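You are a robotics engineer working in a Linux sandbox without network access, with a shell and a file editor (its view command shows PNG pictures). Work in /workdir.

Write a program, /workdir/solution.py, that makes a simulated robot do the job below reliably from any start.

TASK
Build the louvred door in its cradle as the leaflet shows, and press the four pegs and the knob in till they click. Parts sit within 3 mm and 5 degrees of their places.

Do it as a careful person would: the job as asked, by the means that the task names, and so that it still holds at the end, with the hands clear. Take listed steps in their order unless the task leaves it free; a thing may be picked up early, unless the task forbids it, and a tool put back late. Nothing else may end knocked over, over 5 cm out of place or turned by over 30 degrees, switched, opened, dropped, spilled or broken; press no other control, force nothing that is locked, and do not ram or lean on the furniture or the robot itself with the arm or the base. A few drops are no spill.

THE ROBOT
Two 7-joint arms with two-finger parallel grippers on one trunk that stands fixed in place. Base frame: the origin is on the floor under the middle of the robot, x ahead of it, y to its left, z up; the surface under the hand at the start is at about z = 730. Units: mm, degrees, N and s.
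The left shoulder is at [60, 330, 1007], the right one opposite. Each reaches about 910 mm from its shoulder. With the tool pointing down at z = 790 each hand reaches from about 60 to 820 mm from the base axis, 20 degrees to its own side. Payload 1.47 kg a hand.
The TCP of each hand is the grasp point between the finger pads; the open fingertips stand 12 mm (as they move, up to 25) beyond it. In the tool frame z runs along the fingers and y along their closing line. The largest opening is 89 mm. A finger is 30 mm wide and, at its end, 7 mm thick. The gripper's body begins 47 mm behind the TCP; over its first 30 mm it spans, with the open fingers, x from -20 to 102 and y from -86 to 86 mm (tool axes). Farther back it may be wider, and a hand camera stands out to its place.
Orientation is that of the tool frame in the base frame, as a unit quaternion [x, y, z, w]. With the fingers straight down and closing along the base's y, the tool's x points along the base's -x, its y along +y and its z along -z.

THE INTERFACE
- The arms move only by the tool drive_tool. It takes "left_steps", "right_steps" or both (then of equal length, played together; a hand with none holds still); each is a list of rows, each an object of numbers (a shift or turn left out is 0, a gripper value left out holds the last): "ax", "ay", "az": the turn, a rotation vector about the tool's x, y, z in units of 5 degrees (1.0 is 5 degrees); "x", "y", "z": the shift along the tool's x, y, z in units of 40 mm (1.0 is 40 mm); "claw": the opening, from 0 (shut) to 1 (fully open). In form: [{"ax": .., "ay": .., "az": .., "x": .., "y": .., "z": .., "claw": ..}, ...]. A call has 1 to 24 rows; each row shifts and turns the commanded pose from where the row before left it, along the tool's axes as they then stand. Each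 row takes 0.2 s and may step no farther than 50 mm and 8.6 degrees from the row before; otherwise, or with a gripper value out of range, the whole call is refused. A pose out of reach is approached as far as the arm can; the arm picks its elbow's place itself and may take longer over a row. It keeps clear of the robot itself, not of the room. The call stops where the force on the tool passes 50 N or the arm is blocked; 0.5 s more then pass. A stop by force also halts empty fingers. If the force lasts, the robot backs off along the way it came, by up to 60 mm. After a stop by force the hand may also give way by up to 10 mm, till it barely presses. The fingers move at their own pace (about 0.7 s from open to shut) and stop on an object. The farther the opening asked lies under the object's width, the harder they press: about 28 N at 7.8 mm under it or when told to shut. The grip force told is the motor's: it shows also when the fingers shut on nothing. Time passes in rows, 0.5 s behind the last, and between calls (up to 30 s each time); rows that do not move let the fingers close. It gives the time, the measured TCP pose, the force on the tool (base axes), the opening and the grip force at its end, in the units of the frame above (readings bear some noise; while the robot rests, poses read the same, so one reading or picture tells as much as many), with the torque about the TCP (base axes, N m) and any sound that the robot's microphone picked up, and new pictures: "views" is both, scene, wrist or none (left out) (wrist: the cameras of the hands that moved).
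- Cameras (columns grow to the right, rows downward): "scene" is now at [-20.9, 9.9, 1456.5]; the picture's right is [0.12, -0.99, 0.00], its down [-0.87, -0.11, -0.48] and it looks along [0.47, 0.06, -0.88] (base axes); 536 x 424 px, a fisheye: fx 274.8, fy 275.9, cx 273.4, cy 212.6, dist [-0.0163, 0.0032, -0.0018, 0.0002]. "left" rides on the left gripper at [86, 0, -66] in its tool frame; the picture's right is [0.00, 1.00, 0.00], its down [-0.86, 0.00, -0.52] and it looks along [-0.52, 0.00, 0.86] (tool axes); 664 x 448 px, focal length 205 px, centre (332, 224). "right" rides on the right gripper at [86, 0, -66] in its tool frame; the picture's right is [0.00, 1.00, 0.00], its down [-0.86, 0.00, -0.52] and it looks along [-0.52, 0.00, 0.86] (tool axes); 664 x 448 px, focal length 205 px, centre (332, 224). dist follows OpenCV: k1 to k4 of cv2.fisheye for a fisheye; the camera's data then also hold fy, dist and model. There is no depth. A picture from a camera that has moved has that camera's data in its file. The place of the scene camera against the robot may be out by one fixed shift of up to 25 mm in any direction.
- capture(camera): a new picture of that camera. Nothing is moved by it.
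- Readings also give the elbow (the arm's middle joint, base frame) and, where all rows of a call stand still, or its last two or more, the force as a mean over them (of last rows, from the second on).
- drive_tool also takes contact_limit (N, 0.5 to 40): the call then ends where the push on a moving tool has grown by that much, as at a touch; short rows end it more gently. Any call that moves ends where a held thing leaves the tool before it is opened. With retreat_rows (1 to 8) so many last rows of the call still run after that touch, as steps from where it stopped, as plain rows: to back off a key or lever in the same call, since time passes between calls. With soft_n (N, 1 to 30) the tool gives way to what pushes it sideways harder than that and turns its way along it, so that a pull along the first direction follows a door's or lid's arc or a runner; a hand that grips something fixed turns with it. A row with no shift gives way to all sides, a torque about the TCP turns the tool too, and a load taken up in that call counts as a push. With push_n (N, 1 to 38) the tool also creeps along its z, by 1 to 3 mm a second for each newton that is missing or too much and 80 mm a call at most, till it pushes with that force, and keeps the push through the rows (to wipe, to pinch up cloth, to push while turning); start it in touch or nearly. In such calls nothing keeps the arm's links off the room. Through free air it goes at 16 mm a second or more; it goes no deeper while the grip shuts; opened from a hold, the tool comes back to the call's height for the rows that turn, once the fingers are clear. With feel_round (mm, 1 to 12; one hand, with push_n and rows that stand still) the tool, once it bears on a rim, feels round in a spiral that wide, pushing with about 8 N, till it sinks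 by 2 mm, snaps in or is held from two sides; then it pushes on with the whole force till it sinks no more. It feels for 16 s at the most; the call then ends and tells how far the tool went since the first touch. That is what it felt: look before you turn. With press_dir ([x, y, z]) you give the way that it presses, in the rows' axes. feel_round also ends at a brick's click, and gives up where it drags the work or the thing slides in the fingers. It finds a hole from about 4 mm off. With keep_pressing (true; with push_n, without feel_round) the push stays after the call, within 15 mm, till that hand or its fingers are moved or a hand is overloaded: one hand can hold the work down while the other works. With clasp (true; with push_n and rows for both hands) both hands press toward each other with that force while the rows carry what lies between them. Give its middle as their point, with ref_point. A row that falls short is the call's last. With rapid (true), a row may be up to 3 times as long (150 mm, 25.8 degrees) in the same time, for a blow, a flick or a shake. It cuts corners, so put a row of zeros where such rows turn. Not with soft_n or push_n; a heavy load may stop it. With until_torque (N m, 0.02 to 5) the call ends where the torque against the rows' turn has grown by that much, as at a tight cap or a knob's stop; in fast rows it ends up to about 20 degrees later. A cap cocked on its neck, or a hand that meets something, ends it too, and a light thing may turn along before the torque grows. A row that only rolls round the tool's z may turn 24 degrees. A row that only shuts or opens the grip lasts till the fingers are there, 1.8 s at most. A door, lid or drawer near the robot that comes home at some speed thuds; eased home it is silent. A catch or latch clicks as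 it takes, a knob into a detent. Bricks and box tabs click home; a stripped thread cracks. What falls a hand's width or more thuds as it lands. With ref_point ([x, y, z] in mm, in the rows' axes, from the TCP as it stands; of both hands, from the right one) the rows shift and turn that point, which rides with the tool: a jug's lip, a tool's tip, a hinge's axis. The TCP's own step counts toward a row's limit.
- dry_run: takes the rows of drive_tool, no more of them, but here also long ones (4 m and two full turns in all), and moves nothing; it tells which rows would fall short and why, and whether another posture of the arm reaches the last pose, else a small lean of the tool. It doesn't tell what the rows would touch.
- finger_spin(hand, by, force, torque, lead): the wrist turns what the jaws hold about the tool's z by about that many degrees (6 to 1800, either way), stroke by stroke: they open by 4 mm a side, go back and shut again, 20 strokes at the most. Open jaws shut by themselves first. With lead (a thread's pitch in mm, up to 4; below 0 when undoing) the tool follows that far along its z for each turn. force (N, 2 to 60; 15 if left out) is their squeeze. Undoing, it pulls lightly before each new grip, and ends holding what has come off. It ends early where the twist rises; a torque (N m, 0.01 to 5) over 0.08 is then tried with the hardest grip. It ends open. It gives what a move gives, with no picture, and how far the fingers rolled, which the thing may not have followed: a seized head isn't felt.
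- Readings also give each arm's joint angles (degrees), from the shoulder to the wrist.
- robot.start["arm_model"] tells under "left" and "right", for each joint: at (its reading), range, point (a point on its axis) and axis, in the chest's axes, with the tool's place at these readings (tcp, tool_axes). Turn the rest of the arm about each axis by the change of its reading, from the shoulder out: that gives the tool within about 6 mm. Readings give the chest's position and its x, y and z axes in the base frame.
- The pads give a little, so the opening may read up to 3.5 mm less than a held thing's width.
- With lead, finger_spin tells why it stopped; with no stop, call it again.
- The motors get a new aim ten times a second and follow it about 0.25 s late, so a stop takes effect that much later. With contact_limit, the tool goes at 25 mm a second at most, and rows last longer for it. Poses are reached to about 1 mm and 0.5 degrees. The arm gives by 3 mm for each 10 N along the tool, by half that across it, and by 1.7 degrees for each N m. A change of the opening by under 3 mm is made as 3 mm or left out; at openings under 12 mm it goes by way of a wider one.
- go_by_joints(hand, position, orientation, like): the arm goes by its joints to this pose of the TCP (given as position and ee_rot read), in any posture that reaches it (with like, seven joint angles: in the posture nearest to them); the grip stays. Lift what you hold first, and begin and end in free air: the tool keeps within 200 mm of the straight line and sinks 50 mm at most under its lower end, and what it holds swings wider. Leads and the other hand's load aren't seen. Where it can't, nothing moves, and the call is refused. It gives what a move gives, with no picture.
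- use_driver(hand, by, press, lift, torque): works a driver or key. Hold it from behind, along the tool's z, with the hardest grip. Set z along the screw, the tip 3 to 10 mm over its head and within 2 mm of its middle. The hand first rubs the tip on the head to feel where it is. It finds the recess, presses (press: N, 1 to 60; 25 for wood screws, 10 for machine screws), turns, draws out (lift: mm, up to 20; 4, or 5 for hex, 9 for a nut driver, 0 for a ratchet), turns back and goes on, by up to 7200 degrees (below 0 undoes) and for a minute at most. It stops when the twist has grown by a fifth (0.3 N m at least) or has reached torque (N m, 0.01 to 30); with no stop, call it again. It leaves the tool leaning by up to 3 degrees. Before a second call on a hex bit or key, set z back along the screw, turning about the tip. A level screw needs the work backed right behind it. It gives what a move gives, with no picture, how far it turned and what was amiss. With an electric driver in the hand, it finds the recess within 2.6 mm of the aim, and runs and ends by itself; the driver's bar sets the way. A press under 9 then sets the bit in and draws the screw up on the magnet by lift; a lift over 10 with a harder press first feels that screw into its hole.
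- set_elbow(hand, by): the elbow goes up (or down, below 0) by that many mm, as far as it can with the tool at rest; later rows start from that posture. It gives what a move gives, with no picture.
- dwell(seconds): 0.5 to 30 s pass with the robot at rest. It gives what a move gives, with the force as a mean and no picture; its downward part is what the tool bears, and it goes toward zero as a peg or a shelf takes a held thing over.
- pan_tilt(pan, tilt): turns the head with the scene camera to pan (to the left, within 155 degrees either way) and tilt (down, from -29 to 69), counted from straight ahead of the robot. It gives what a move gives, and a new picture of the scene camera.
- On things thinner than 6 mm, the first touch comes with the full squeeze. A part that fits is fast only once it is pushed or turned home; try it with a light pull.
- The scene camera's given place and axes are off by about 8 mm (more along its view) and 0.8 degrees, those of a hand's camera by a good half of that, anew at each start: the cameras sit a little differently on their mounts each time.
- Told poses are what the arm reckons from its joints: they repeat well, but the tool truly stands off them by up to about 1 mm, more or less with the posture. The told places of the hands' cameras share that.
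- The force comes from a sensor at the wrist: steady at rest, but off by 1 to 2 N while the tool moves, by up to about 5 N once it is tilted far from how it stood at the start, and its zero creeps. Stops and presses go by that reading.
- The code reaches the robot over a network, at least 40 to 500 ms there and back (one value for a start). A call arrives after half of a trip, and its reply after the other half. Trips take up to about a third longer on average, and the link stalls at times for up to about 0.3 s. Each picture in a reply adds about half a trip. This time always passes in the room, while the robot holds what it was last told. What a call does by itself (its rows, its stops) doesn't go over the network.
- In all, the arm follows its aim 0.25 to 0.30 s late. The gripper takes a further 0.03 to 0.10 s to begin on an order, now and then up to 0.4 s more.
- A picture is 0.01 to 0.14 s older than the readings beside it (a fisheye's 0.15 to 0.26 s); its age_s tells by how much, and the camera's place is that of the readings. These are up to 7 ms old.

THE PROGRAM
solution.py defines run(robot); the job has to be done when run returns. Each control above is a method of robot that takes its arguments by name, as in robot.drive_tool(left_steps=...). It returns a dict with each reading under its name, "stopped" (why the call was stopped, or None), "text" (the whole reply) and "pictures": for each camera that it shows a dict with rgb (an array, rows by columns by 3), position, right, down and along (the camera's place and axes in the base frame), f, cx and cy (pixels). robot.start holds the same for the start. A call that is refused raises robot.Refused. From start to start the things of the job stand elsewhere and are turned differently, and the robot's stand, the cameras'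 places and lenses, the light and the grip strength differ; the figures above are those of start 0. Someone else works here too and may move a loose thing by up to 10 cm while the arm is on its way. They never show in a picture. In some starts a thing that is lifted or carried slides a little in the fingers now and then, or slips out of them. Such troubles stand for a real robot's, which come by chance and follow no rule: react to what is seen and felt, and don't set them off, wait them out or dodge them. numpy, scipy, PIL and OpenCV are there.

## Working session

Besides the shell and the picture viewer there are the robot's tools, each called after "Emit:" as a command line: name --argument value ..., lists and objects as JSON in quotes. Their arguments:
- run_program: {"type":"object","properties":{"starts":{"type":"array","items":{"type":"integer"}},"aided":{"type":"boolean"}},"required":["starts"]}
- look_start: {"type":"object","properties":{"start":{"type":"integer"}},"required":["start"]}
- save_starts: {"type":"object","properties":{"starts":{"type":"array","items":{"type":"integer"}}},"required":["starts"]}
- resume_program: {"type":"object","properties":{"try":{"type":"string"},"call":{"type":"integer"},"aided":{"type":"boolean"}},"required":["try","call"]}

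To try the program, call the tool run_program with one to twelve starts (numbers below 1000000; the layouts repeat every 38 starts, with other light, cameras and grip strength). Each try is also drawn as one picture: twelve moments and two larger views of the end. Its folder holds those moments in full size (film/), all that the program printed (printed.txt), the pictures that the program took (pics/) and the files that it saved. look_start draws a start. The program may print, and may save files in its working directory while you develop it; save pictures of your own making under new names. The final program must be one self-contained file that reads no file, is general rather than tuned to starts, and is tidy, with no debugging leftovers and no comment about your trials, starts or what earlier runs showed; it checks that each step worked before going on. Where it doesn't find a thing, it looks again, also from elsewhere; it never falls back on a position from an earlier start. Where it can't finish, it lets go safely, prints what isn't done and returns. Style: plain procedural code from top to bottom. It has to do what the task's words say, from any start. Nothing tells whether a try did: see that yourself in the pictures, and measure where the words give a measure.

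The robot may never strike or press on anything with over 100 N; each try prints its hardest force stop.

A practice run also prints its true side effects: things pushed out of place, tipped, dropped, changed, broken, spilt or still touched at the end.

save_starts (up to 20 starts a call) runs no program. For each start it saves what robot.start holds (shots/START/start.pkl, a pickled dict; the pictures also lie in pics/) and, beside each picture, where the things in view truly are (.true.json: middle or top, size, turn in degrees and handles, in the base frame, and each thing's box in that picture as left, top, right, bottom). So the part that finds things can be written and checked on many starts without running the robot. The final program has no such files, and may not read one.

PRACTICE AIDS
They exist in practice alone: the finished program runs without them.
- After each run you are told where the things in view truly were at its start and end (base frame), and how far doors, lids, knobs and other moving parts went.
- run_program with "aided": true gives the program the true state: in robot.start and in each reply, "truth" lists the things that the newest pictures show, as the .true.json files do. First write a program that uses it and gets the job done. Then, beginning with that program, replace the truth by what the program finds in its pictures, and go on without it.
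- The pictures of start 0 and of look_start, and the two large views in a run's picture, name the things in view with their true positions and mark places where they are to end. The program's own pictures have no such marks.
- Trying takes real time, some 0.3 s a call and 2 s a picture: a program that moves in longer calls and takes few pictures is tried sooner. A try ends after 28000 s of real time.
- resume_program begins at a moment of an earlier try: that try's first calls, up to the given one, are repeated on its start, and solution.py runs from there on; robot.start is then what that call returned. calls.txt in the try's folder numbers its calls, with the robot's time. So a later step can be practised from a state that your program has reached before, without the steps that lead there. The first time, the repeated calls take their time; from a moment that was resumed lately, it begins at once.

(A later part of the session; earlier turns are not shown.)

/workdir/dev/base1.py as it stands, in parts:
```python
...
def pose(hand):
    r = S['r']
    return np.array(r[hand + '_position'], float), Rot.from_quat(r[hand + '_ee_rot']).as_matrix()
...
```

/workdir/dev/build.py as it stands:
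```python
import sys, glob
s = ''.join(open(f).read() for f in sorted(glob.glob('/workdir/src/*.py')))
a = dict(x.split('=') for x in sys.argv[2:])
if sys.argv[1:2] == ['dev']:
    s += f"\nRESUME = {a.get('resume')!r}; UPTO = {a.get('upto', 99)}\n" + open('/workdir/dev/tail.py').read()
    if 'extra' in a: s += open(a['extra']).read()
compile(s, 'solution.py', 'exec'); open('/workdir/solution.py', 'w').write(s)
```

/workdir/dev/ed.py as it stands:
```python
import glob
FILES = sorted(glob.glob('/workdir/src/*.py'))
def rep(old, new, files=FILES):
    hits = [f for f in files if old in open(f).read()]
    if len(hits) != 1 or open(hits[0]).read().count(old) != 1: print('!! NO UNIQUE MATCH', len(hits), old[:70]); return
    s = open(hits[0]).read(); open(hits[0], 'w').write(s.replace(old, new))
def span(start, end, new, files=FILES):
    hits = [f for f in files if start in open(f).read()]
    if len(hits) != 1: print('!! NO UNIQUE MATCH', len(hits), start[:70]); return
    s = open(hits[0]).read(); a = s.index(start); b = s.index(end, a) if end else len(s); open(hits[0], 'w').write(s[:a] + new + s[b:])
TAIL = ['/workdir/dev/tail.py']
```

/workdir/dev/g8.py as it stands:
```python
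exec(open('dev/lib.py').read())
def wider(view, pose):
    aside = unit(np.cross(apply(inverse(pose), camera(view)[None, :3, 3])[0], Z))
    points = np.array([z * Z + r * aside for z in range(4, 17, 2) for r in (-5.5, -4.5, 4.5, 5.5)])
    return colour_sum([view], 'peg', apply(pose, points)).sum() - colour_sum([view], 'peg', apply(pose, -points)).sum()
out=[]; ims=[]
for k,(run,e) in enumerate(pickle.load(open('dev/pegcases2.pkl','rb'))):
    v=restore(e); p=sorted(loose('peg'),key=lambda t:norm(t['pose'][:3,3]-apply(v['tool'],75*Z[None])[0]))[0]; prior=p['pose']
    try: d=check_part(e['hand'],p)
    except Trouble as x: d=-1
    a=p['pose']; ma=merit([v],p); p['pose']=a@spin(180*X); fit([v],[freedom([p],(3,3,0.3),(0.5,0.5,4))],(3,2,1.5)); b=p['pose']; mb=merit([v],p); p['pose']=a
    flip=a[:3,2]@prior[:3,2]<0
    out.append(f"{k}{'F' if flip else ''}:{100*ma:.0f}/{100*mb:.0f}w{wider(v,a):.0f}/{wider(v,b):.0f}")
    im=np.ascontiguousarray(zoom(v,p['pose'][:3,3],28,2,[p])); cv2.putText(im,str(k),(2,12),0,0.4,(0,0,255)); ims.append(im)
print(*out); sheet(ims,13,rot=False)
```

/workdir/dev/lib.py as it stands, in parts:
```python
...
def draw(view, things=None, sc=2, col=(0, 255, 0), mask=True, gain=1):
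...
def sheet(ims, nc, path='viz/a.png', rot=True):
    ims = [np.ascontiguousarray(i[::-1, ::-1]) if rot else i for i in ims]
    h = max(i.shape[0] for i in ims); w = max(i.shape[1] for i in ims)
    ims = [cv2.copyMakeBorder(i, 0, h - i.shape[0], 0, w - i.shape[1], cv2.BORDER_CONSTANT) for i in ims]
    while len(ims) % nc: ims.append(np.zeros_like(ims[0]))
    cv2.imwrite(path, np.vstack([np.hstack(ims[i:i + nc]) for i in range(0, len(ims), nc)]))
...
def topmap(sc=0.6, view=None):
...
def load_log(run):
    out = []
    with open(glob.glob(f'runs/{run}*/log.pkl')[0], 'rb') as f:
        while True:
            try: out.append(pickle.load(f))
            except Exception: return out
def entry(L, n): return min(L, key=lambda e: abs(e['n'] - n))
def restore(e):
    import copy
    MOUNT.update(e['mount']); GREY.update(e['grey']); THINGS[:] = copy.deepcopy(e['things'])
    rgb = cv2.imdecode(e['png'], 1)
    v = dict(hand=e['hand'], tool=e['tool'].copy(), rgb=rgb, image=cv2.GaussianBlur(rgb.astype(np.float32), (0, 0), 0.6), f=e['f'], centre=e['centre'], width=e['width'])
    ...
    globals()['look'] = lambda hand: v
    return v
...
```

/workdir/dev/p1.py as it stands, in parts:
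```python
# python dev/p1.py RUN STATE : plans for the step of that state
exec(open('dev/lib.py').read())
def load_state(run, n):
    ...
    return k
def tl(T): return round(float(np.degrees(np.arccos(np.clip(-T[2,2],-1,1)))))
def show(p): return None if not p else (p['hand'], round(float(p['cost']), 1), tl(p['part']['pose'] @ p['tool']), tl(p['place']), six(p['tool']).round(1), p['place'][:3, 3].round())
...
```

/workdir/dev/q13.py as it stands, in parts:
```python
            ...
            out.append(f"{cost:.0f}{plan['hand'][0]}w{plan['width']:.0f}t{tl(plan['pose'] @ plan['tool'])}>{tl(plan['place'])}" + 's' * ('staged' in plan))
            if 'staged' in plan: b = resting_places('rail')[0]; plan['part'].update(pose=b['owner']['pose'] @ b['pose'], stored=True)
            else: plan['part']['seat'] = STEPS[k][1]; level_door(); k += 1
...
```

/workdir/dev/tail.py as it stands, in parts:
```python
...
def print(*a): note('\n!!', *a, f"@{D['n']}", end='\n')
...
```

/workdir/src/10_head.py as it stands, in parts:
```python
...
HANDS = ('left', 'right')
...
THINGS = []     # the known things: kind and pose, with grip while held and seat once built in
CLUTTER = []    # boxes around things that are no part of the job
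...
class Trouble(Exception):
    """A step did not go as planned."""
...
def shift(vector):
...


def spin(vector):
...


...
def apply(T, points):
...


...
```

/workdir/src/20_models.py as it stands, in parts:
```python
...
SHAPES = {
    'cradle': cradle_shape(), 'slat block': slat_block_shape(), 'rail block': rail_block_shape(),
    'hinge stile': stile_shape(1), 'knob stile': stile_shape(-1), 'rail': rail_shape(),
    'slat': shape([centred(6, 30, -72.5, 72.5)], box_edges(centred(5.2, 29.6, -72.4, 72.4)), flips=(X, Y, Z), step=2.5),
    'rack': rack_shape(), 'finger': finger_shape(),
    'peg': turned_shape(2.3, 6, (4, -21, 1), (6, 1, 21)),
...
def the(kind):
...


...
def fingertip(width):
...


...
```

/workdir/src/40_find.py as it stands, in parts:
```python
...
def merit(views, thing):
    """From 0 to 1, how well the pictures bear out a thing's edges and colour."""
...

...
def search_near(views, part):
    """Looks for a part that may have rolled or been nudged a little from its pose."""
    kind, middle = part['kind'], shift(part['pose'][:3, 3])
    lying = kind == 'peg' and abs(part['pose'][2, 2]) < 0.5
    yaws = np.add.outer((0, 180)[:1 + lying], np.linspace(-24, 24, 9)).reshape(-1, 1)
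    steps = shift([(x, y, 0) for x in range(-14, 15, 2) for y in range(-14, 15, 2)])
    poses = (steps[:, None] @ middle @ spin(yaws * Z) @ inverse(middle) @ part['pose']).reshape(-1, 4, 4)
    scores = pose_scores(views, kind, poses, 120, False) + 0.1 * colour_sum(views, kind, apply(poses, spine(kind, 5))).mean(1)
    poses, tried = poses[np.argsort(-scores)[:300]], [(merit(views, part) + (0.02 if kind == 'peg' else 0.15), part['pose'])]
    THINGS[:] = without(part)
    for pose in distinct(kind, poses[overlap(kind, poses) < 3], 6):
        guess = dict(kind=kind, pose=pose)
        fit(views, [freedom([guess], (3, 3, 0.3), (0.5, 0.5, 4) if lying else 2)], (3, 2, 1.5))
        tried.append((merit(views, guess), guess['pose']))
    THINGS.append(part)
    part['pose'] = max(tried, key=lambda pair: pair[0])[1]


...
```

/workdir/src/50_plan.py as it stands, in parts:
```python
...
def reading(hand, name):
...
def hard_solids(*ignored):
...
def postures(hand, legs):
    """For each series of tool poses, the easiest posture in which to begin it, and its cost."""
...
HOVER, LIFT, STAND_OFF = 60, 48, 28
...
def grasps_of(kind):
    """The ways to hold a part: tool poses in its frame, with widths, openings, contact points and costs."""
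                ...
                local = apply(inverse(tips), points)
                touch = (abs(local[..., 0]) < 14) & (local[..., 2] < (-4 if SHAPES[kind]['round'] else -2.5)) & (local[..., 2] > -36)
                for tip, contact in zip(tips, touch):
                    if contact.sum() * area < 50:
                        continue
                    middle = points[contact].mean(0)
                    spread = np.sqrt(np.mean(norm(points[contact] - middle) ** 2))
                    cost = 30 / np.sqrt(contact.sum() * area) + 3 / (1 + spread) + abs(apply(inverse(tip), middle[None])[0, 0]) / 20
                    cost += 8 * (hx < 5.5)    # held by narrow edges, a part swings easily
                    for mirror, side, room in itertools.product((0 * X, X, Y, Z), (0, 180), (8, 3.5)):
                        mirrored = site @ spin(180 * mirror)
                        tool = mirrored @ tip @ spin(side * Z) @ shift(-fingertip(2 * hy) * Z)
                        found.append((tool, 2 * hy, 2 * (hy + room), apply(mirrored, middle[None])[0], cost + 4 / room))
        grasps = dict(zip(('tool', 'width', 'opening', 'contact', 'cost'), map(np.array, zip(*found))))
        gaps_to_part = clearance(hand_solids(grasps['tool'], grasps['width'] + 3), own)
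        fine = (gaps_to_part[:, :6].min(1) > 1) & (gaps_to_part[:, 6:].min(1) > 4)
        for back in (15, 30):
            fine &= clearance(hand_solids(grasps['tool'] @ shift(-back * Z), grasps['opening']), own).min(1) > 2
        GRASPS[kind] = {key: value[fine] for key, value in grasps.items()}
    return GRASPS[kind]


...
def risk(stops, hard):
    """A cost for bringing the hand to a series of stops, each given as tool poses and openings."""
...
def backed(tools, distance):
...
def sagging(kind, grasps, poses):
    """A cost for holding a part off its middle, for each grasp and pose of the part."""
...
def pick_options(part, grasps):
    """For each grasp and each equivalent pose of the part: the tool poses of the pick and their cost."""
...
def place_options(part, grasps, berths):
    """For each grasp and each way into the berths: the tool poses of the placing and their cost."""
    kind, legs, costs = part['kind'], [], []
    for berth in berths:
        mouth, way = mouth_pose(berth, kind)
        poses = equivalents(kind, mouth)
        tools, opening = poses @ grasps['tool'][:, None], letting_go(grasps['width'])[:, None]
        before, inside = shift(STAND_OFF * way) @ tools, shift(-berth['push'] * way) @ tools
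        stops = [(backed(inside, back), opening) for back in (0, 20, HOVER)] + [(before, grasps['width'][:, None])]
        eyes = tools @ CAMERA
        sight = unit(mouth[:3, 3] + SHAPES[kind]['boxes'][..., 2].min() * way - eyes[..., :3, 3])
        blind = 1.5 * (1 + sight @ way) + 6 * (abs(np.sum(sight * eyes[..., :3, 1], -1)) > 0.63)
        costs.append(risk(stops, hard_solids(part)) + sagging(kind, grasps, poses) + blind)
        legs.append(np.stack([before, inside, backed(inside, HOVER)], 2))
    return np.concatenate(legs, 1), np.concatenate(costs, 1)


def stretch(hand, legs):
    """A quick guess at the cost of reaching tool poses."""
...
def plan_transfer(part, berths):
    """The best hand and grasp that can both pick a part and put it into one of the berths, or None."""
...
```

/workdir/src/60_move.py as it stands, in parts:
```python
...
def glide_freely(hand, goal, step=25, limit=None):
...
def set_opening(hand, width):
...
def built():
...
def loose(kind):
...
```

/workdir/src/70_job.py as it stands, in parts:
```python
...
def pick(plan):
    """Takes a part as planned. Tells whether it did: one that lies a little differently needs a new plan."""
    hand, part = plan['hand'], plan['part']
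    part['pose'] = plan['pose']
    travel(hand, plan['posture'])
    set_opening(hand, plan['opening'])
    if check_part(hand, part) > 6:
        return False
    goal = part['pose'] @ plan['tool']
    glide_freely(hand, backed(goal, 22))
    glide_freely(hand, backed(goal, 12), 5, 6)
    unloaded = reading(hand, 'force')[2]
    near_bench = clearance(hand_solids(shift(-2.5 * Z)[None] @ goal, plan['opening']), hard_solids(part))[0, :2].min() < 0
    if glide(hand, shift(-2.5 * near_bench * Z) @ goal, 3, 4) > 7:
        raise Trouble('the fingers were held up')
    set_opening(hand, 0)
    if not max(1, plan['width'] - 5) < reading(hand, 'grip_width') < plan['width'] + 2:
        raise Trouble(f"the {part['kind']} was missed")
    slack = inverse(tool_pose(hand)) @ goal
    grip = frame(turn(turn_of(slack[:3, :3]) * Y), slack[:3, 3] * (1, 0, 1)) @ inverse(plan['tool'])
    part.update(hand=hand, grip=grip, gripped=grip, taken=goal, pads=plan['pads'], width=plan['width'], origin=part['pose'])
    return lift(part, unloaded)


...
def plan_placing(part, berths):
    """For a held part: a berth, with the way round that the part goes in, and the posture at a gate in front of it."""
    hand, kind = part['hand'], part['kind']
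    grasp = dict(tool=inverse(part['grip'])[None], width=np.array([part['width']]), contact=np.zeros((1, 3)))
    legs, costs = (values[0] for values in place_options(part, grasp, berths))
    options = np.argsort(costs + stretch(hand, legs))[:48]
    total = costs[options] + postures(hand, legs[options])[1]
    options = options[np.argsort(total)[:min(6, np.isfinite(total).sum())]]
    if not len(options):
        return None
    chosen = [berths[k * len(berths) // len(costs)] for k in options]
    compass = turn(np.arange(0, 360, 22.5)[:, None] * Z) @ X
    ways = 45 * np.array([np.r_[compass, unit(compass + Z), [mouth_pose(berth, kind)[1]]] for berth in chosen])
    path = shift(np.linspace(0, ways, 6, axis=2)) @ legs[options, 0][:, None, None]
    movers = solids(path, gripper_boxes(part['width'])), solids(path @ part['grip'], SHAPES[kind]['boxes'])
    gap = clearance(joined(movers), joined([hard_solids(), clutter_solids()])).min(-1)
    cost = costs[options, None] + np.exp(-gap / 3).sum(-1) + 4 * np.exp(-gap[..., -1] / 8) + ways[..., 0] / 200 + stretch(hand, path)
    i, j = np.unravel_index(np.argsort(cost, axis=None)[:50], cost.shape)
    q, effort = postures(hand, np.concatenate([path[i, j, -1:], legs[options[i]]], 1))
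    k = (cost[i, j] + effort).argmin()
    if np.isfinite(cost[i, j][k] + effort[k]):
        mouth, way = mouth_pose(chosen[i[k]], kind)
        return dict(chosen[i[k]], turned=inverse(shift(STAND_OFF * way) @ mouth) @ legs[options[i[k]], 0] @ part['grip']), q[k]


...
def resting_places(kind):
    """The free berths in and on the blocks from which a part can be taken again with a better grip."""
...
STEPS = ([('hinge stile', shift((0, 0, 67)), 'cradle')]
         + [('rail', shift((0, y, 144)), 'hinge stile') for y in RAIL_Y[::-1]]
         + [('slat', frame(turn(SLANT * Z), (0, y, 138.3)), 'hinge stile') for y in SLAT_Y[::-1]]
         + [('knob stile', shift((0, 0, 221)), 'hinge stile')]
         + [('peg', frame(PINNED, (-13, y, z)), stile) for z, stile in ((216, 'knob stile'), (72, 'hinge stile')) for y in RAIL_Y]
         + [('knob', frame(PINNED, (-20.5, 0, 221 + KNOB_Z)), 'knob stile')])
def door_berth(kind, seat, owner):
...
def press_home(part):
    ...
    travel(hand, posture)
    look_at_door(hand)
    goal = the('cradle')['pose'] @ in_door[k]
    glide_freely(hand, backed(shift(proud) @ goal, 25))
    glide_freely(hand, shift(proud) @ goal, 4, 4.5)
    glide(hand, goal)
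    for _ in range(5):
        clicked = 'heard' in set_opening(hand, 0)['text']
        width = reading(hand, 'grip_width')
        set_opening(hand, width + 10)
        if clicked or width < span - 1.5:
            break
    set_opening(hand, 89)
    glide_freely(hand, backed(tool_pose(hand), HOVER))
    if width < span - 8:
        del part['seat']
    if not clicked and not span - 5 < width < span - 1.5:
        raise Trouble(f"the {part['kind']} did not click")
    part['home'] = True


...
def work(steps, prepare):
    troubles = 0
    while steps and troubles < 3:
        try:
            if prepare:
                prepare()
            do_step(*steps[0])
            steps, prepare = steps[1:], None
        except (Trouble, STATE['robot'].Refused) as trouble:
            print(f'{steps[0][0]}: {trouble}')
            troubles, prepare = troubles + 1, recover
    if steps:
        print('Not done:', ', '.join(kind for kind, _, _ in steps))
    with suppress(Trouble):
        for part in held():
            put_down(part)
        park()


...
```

View /workdir/viz/a.png

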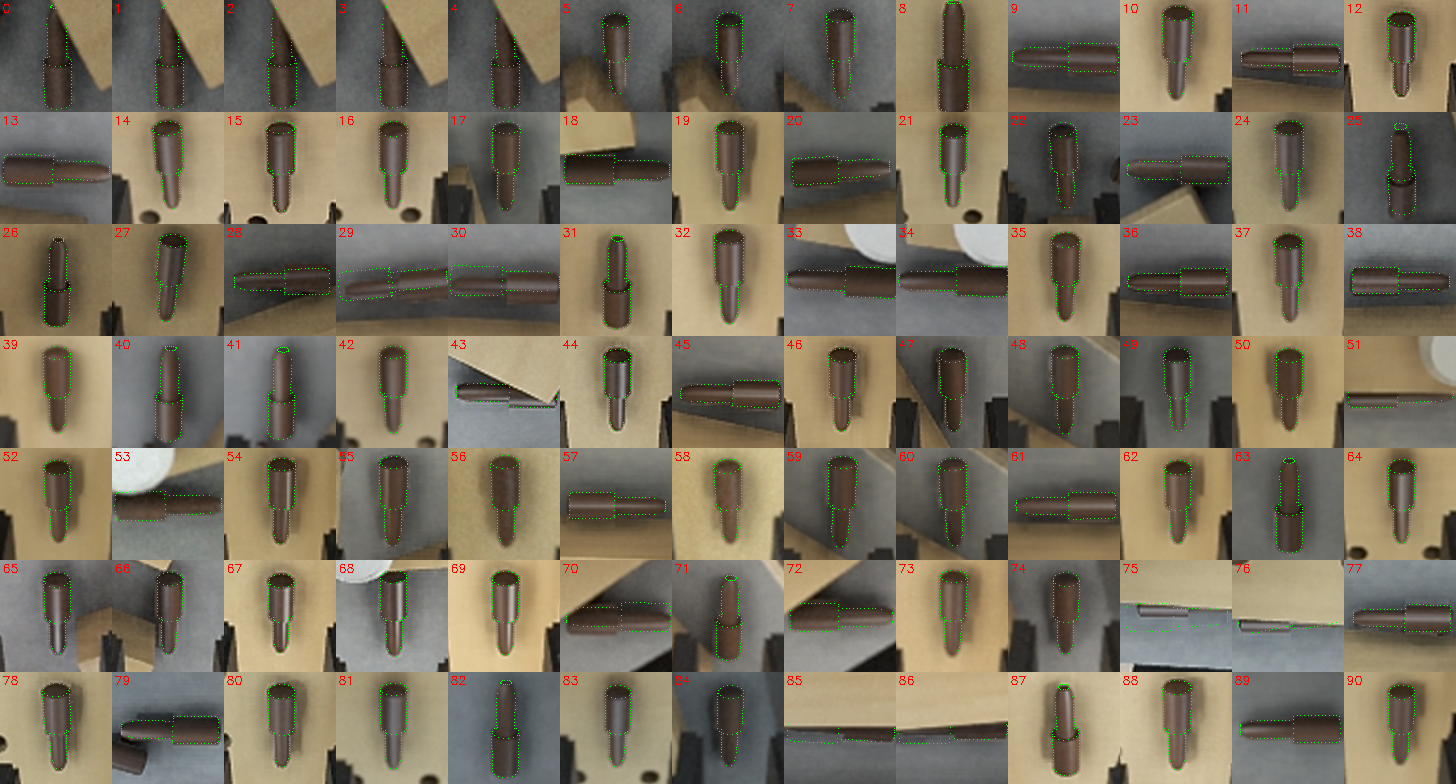

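```bash
cd /workdir; python - <<'E'
exec(open('dev/ed.py').read())
rep("""        tried.append((merit(views, guess), guess['pose']))
    THINGS.append(part)""","""        tried.append((merit(views, guess) - 0.15 * (pose[:3, 2] @ part['pose'][:3, 2] < 0), guess['pose']))
    THINGS.append(part)""")
E
python dev/g8.py | tr ' ' '\n' | grep -E "F|^(29|30|70|85|86|75|76):" | tr '\n' ' '; grep -n "press" runs/038_start18/out.txt | cut -c1-400; ls runs/038_start18/state*t.pkl
```

```text
26F:82/51w7/-6 29:52/47w-2/1 30:69/38w-5/2 31F:83/54w5/-4 33F:82/44w15/-3 59F:79/54w14/-13 70:56/50w3/-2 75:22/19w0/0 76:24/17w1/-0 85F:55/66w-0/8 86:62/72w-0/10 87F:76/43w3/-2 16:close  [58, 60, 65, 78] | R c9 w12 t28>60 d0.8 m67@417 g12.5 ~(0.3 -0.1 2.1) t(0.5 0.2 2.1) ~(-0.6 -0.4 10.9) T(-0.4 0.2 14.5) | press <heard: snap> R t0 w65.3/28 t=784
17:14 peg@452 | R c10 w12 t28>64 d0.5 m66@456 g12.0 s32@464 h(-1.0 -0.5 5.7)@467 h(1.1 0.3 -4.0)@471 ~(-1.2 -0.1 8.1) T(-0.5 0.5 14.6) | press <heard: snap> L t0 w65.3/28 t=850
18:15 peg@489 | L c10 w12 t46>45 d2.3 m73@495 g12.5 ~(0.0 -0.1 7.2) T(-0.1 -0.4 13.8) | press <heard: snap> R t50 w66.4/28 t=923
19:16 peg@527 | L c14 w12 t0>45 d0.7 m66@532 g12.5 ~(-0.3 0.3 9.4) T(-0.2 0.4 15.4) | press 
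20:!! peg: no way to press the peg @554
22:16 peg@592 | press <heard: snap> L t70 w66.4/28 t=1068
23:17 knob@603 | L c10 w24 t47>47 d1.8 m73@608 g24.3 ~(-1.0 0.9 4.2) T(-0.6 0.3 9.9) | press <heard: snap> L t0 w50.9/29 t=1132
runs/038_start18/state554t.pkl
```

```bash
cd /workdir; python - <<'E'
exec(open('dev/ed.py').read())
rep("merit(views, guess) - 0.15 * (pose","merit(views, guess) - 0.12 * (pose")
rep("""    if not max(1, plan['width'] - 5) < reading(hand, 'grip_width') < plan['width'] + 2:
        raise Trouble(f"the {part['kind']} was missed")
""","""    width = reading(hand, 'grip_width')
    if part['kind'] == 'peg' and abs(width + plan['width'] - 20) < 1.2:    # it lies the other way round
        part['pose'] = part['pose'] @ spin(180 * X)
        set_opening(hand, plan['opening'])
        glide_freely(hand, backed(goal, HOVER), 12)
        return False
    if not plan['width'] - 4 < width < plan['width'] + 2:
        raise Trouble(f"the {part['kind']} was missed")
""")
E
cat > /tmp/m.py <<'E'
exec(open("dev/q6.py").read().split("\nif __name__")[0])
ims=[]
for st in ('554t','592'):
    load_state('038_start18', st); c = [t for t in built() if t['kind']=='peg'][-1]['pose'][:3,3]; print([t['pose'][:3,3].round() for t in built() if t['kind']=='peg' and 'home' not in t])
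    im = topmap(1.0); x, y = int(710 - c[1]), int(920 - c[0]); ims.append(im[max(0,y-250):y+250, max(0,x-350):x+350])
L=load_log('038_start18'); ims.append(draw(restore([e for e in L if e['tag']=='survey'][2]),[],1,mask=False)[::-1,::-1]); ims.append(draw(restore(entry(L,595)),[],1,mask=False)[::-1,::-1])
sheet(ims, 2, rot=False)
E
python /tmp/m.py
```

```text
[array([532., 310., 802.])]
[array([532., 310., 802.])]
```

View /workdir/viz/a.png

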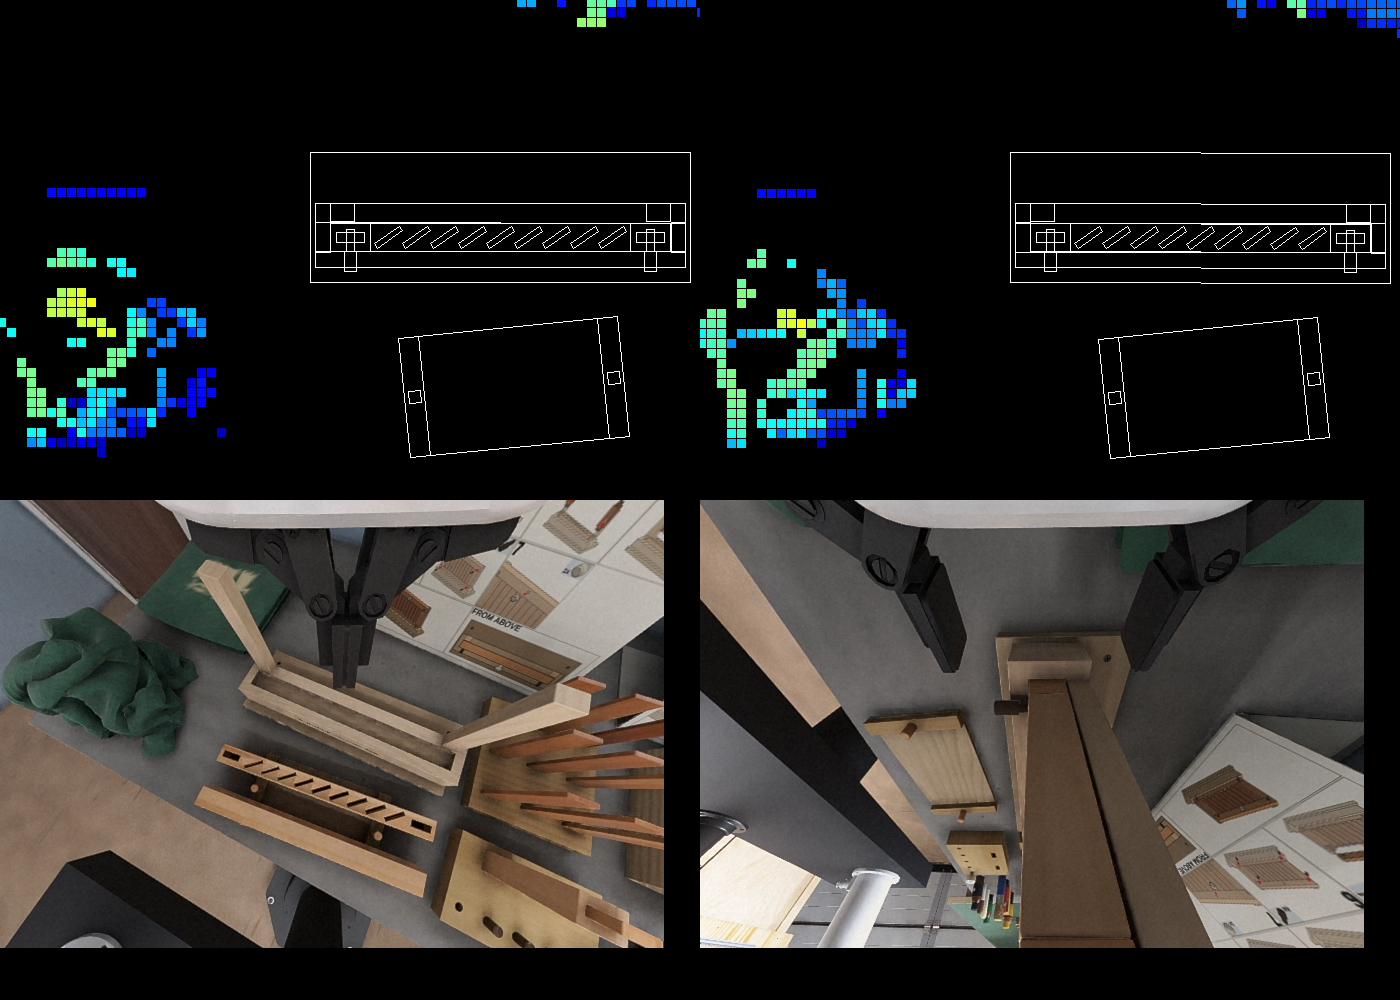

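```bash
cd /workdir; cat > dev/q16.py <<'E'
exec(open("dev/q6.py").read().split("\nif __name__")[0])
def press_table(part):
    head = part['seat'] @ shift(SHAPES[part['kind']]['boxes'][..., 2].max() * Z)
    span = (34 if part['kind'] == 'peg' else 14) - head[0, 3]
    pads = [spin(yaw * Z) @ spin(90 * X) @ shift((aside, 0, lead - fingertip(span + 4))) for yaw in range(0, 360, 10) for aside in (-7, 0, 7) for lead in (8, 12, 16)]
    in_door = head @ shift(-span / 2 * Z) @ np.array(pads)
    closed, proud = the('cradle')['pose'] @ in_door, min(4, (89 - span) / 2 - 4) * (the('cradle')['pose'] @ head)[:3, 2]
    tools = shift(proud) @ closed
    stops = [(backed(tools, back), 89) for back in (0, 20, HOVER)] + [(closed, span + 6)]
    cost = risk(stops, hard_solids(part)); keep = list(CLUTTER); CLUTTER[:] = []; free = risk(stops, hard_solids(part)); CLUTTER[:] = keep
    legs = np.stack([backed(tools, HOVER), tools], 1)
    for k in range(0, 324, 9):
        j = k + free[k:k + 9].argmin()
        if np.isfinite(free[j]): print(k // 9 * 10, 'tilt', tl(tools[j]), 'z', tools[j, :3, 2].round(1), 'cam', tools[j, :3, 0].round(1), 'cost', cost[k:k + 9].min().round(1), free[j].round(1), [(stretch(h, legs[j]).round(1), postures(h, legs[j][None])[1].round(1)) for h in HANDS])
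if __name__ == '__main__':
    load_state(sys.argv[1], sys.argv[2]); press_table([t for t in built() if t['kind'] == 'peg' and 'home' not in t][0])
E
python dev/q16.py 038_start18 554t | sed 's/np.float64//g; s/array//g'
```

```text
0 tilt 90 z [-0. -1.  0.] cam [ 0. -0.  1.] cost inf 5.5 [((0.1), ([0.8])), ((inf), ([inf]))]
340 tilt 70 z [-0.  -0.9 -0.3] cam [-0.  -0.3  0.9] cost inf 4.6 [((0.0), ([0.8])), ((inf), ([inf]))]
350 tilt 80 z [-0.  -1.  -0.2] cam [-0.  -0.2  1. ] cost inf 5.0 [((0.1), ([0.9])), ((inf), ([inf]))]
```

```bash
cd /workdir; python - <<'E'
exec(open('dev/ed.py').read())
rep("""    pads = [spin(yaw * Z) @ spin(90 * X) @ shift((aside, 0, lead - fingertip(span + 4)))
            for yaw in range(0, 360, 10) for aside in (-7, 0, 7) for lead in (8, 12, 16)]""",
"""    pads = [spin(yaw * Z) @ spin(side * X) @ shift((aside, 0, lead - fingertip(span + 4)))
            for side in (-90, 90) for yaw in range(0, 360, 10) for aside in (-7, 0, 7) for lead in (8, 12, 16)]""")
E
sed -i 's/spin(90 \* X) @ shift((aside, 0, lead - fingertip(span + 4))) for yaw/spin(side * X) @ shift((aside, 0, lead - fingertip(span + 4))) for side in (-90, 90) for yaw/; s/range(0, 324, 9)/range(0, 648, 9)/' dev/q16.py; python dev/q16.py 038_start18 554t | sed 's/np.float64//g; s/array//g'; export OMP_NUM_THREADS=1; (timeout 560 python dev/q13.py 17 22 19 30 > /tmp/a1.txt 2>&1 &) ; sed -i "s/b = resting_places('rail')\[0\]/b = min(resting_places('rail'), key=lambda b: apart('rail', shift(-STAND_OFF * Z) @ plan['place'] @ inverse(plan['tool']), mouth_pose(b, 'rail')[0]))/" dev/q13.py; timeout 560 python dev/q13.py 23 31 15 > /tmp/a2.txt 2>&1; sleep 15; cat /tmp/a1.txt /tmp/a2.txt
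```

```text
130 tilt 40 z [-0.  -0.6 -0.8] cam [ 0.   0.8 -0.6] cost 24.9 24.9 [((0.0), ([0.3])), ((inf), ([inf]))]
140 tilt 50 z [-0.  -0.8 -0.6] cam [ 0.   0.6 -0.8] cost 4.0 4.0 [((0.0), ([0.3])), ((inf), ([inf]))]
150 tilt 60 z [-0.  -0.9 -0.5] cam [ 0.   0.5 -0.9] cost 10.0 4.3 [((0.0), ([0.3])), ((inf), ([inf]))]
160 tilt 70 z [-0.  -0.9 -0.3] cam [ 0.   0.3 -0.9] cost inf 26.1 [((0.0), ([0.4])), ((inf), ([inf]))]
360 tilt 90 z [-0. -1.  0.] cam [ 0. -0.  1.] cost inf 5.5 [((0.1), ([0.8])), ((inf), ([inf]))]
700 tilt 70 z [-0.  -0.9 -0.3] cam [-0.  -0.3  0.9] cost inf 4.6 [((0.0), ([0.8])), ((inf), ([inf]))]
710 tilt 80 z [-0.  -1.  -0.2] cam [-0.  -0.2  1. ] cost inf 5.0 [((0.1), ([0.9])), ((inf), ([inf]))]
17 5lw40t15>15 50:slatb[26,2]r 16rw40t15>75 17s
22 5lw40t15>15 11lw40t15>75 3s
19 7rw40t23>45 8rw28t30>60s 5rw40t15>15 14s
23 5lw40t15>15 38lw28t1>90 10s
31 5lw40t15>15 13lw40t30>60 4s
15 5lw40t15>15 14lw10t52>45 5s
```

```bash
cd /workdir; cat > /tmp/m.py <<'E'
exec(open("dev/q6.py").read().split("\nif __name__")[0])
load_state('038_start23', 87); p = loose('rail')[0]; R = resting_places('rail'); print(len(R), [b['pose'][:3,3] for b in R])
for b in R + [door_berth(*STEPS[2])]: print(show(plan_transfer(p, [b])))
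g = grasps_of('rail'); picks, c = pick_options(p, g); o = np.argsort(c[:,0] + g['cost'])[:12]
for k in o: print(g['width'][k], g['opening'][k], g['cost'][k].round(1), c[k,0].round(1), tl(picks[k,0,1]), picks[k,0,1,:3,3].round(), picks[k,0,1,:3,0].round(1), [postures(h, picks[k])[1].round(1) for h in HANDS])
E
python /tmp/m.py
```

```text
3 [array([ 35., -40.,  90.]), array([35., 40., 90.]), array([20., 10., 44.])]
None
None
('left', 34.7, 1, 0, array([-21.1,   0. , -77.5, 127.3,   0. , 127.3]), array([375., -73., 826.]))
('left', 37.9, 1, 90, array([-23.9,   0. , -77.5,   0. ,  90. ,   0. ]), array([ 470.,   10., 1005.]))
28.0 35.0 12.5 18.0 1 [ 328. -305.  766.] [-1.  -0.2 -0. ] [array([0.4]), array([inf])]
28.0 35.0 12.5 18.0 1 [ 328. -305.  766.] [1.  0.2 0. ] [array([0.3]), array([inf])]
28.0 35.0 12.5 18.0 1 [ 328. -305.  765.] [-1.  -0.2 -0. ] [array([0.4]), array([inf])]
28.0 35.0 12.5 18.0 1 [ 328. -305.  765.] [1.  0.2 0. ] [array([0.3]), array([inf])]
28.0 35.0 13.1 17.8 1 [ 328. -305.  768.] [-1.  -0.2 -0. ] [array([0.4]), array([inf])]
28.0 35.0 13.1 17.8 1 [ 328. -305.  768.] [1.  0.2 0. ] [array([0.3]), array([inf])]
28.0 35.0 12.5 18.6 1 [ 327. -305.  766.] [-1.  -0.2 -0. ] [array([0.4]), array([inf])]
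28.0 35.0 12.5 18.6 1 [ 327. -305.  766.] [1.  0.2 0. ] [array([0.3]), array([inf])]
28.0 35.0 12.5 18.6 1 [ 327. -305.  765.] [-1.  -0.2 -0. ] [array([0.4]), array([inf])]
28.0 35.0 12.5 18.6 1 [ 327. -305.  765.] [1.  0.2 0. ] [array([0.3]), array([inf])]
28.0 35.0 13.2 18.4 1 [ 327. -305.  768.] [-1.  -0.2 -0. ] [array([0.4]), array([inf])]
28.0 35.0 13.2 18.4 1 [ 327. -305.  768.] [1.  0.2 0. ] [array([0.3]), array([inf])]
```

```bash
cd /workdir; python - <<'E'
exec(open('dev/ed.py').read())
rep("""                    cost += 8 * (hx < 5.5)    # held by narrow edges, a part swings easily
""","")
rep("""found.append((tool, 2 * hy, 2 * (hy + room), apply(mirrored, middle[None])[0], cost + 4 / room))
        grasps = dict(zip(('tool', 'width', 'opening', 'contact', 'cost'), map(np.array, zip(*found))))""",
"""found.append((tool, 2 * hy, 2 * (hy + room), apply(mirrored, middle[None])[0], hx < 5.5, cost + 4 / room))
        grasps = dict(zip(('tool', 'width', 'opening', 'contact', 'narrow', 'cost'), map(np.array, zip(*found))))""")
rep("""        blind = 1.5 * (1 + sight @ way) + 6 * (abs(np.sum(sight * eyes[..., :3, 1], -1)) > 0.63)
        costs.append(risk(stops, hard_solids(part)) + sagging(kind, grasps, poses) + blind)
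""","""        unseen = abs(np.sum(sight * eyes[..., :3, 1], -1)) > 0.63
        shaky = (1.5 * (1 + sight @ way) + 6 * unseen + 8 * grasps['narrow'][:, None]) * (berth['push'] > 0)
        costs.append(risk(stops, hard_solids(part)) + sagging(kind, grasps, poses) + shaky)
""")
rep("width=np.array([part['width']]), contact=np.zeros((1, 3)))","width=np.array([part['width']]), contact=np.zeros((1, 3)), narrow=np.zeros(1))")
rep('''"""For each grasp and each way into the berths: the tool poses of the placing and their cost."""''','''"""For each grasp and each way into the berths: the tool poses of the placing and their cost.

    It is shaky to push a part in that the camera cannot see go in, or that is held by narrow edges and swings easily.
    """''')
E
export OMP_NUM_THREADS=1; (timeout 560 python dev/q13.py 17 22 19 30 > /tmp/a1.txt 2>&1 &) ; timeout 560 python dev/q13.py 23 31 15 > /tmp/a2.txt 2>&1; sleep 15; cat /tmp/a1.txt /tmp/a2.txt; python dev/q15.py 0 17 27
```

```text
17 5lw40t15>15 50:slatb[26,2]r 10rw28t1>0s 7rw40t30>60 18s
22 5lw40t15>15 11lw40t15>75 3s
19 7rw40t23>45 8rw28t30>60s 5rw40t15>15 13s
23 5lw40t15>15 27lw28t1>0s 7rw40t45>45 12s
31 5lw40t15>15 13lw40t30>60 4s
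15 5lw40t15>15 14lw10t52>45 5s
17 6l 7l 10l 6l 8l 12l 7l 9l 6rs 11l blk[655, -87]4 11s
27 6l 9l 7l 10l 8l 5rs 6l 5rs 6l 4rs 7l 5rs 12l blk[649, -136]-7 28s
```

```bash
cd /workdir; sed -i 's/while steps and troubles < 3:/while steps and troubles < 6:/' src/70_job.py; python dev/build.py dev; python -c "
import ast;ast.parse(open('solution.py').read())"; cat dev/r.py
```

```text
# python dev/r.py RUN [all] : the lines of out.txt that show something unusual
import sys, glob, re
for d in sorted(glob.glob(f'runs/{sys.argv[1]}*'), key=lambda d: int(d.split('start')[1])):
    print('==', d[5:]); taps = 0
    for l in open(d + '/out.txt').read().split('\n'):
        odd = l.count(' t(') > (1 if len(sys.argv) < 4 else int(sys.argv[3])) or l.count('|') > 1 + ('press' in l) or re.search(r'!!|stop|short|replan|felt|Trace|Error|File|^end|h\(|thud| m[0-3]?\d@| p([6-9]|\d\d)\.|JAM|refused|w(6[89]|7\d|5[3-9])\.', l) or ('stile' in l or ' s@' in l) and '~' in l or l.startswith('survey') and ':' in l
        taps += l.count(' t(')
        if l.strip() and (odd or sys.argv[2:3] == ['all']): print(re.sub(r'<heard: snap>', 'SNAP', l)[:420])
    print('missed taps', taps)
```

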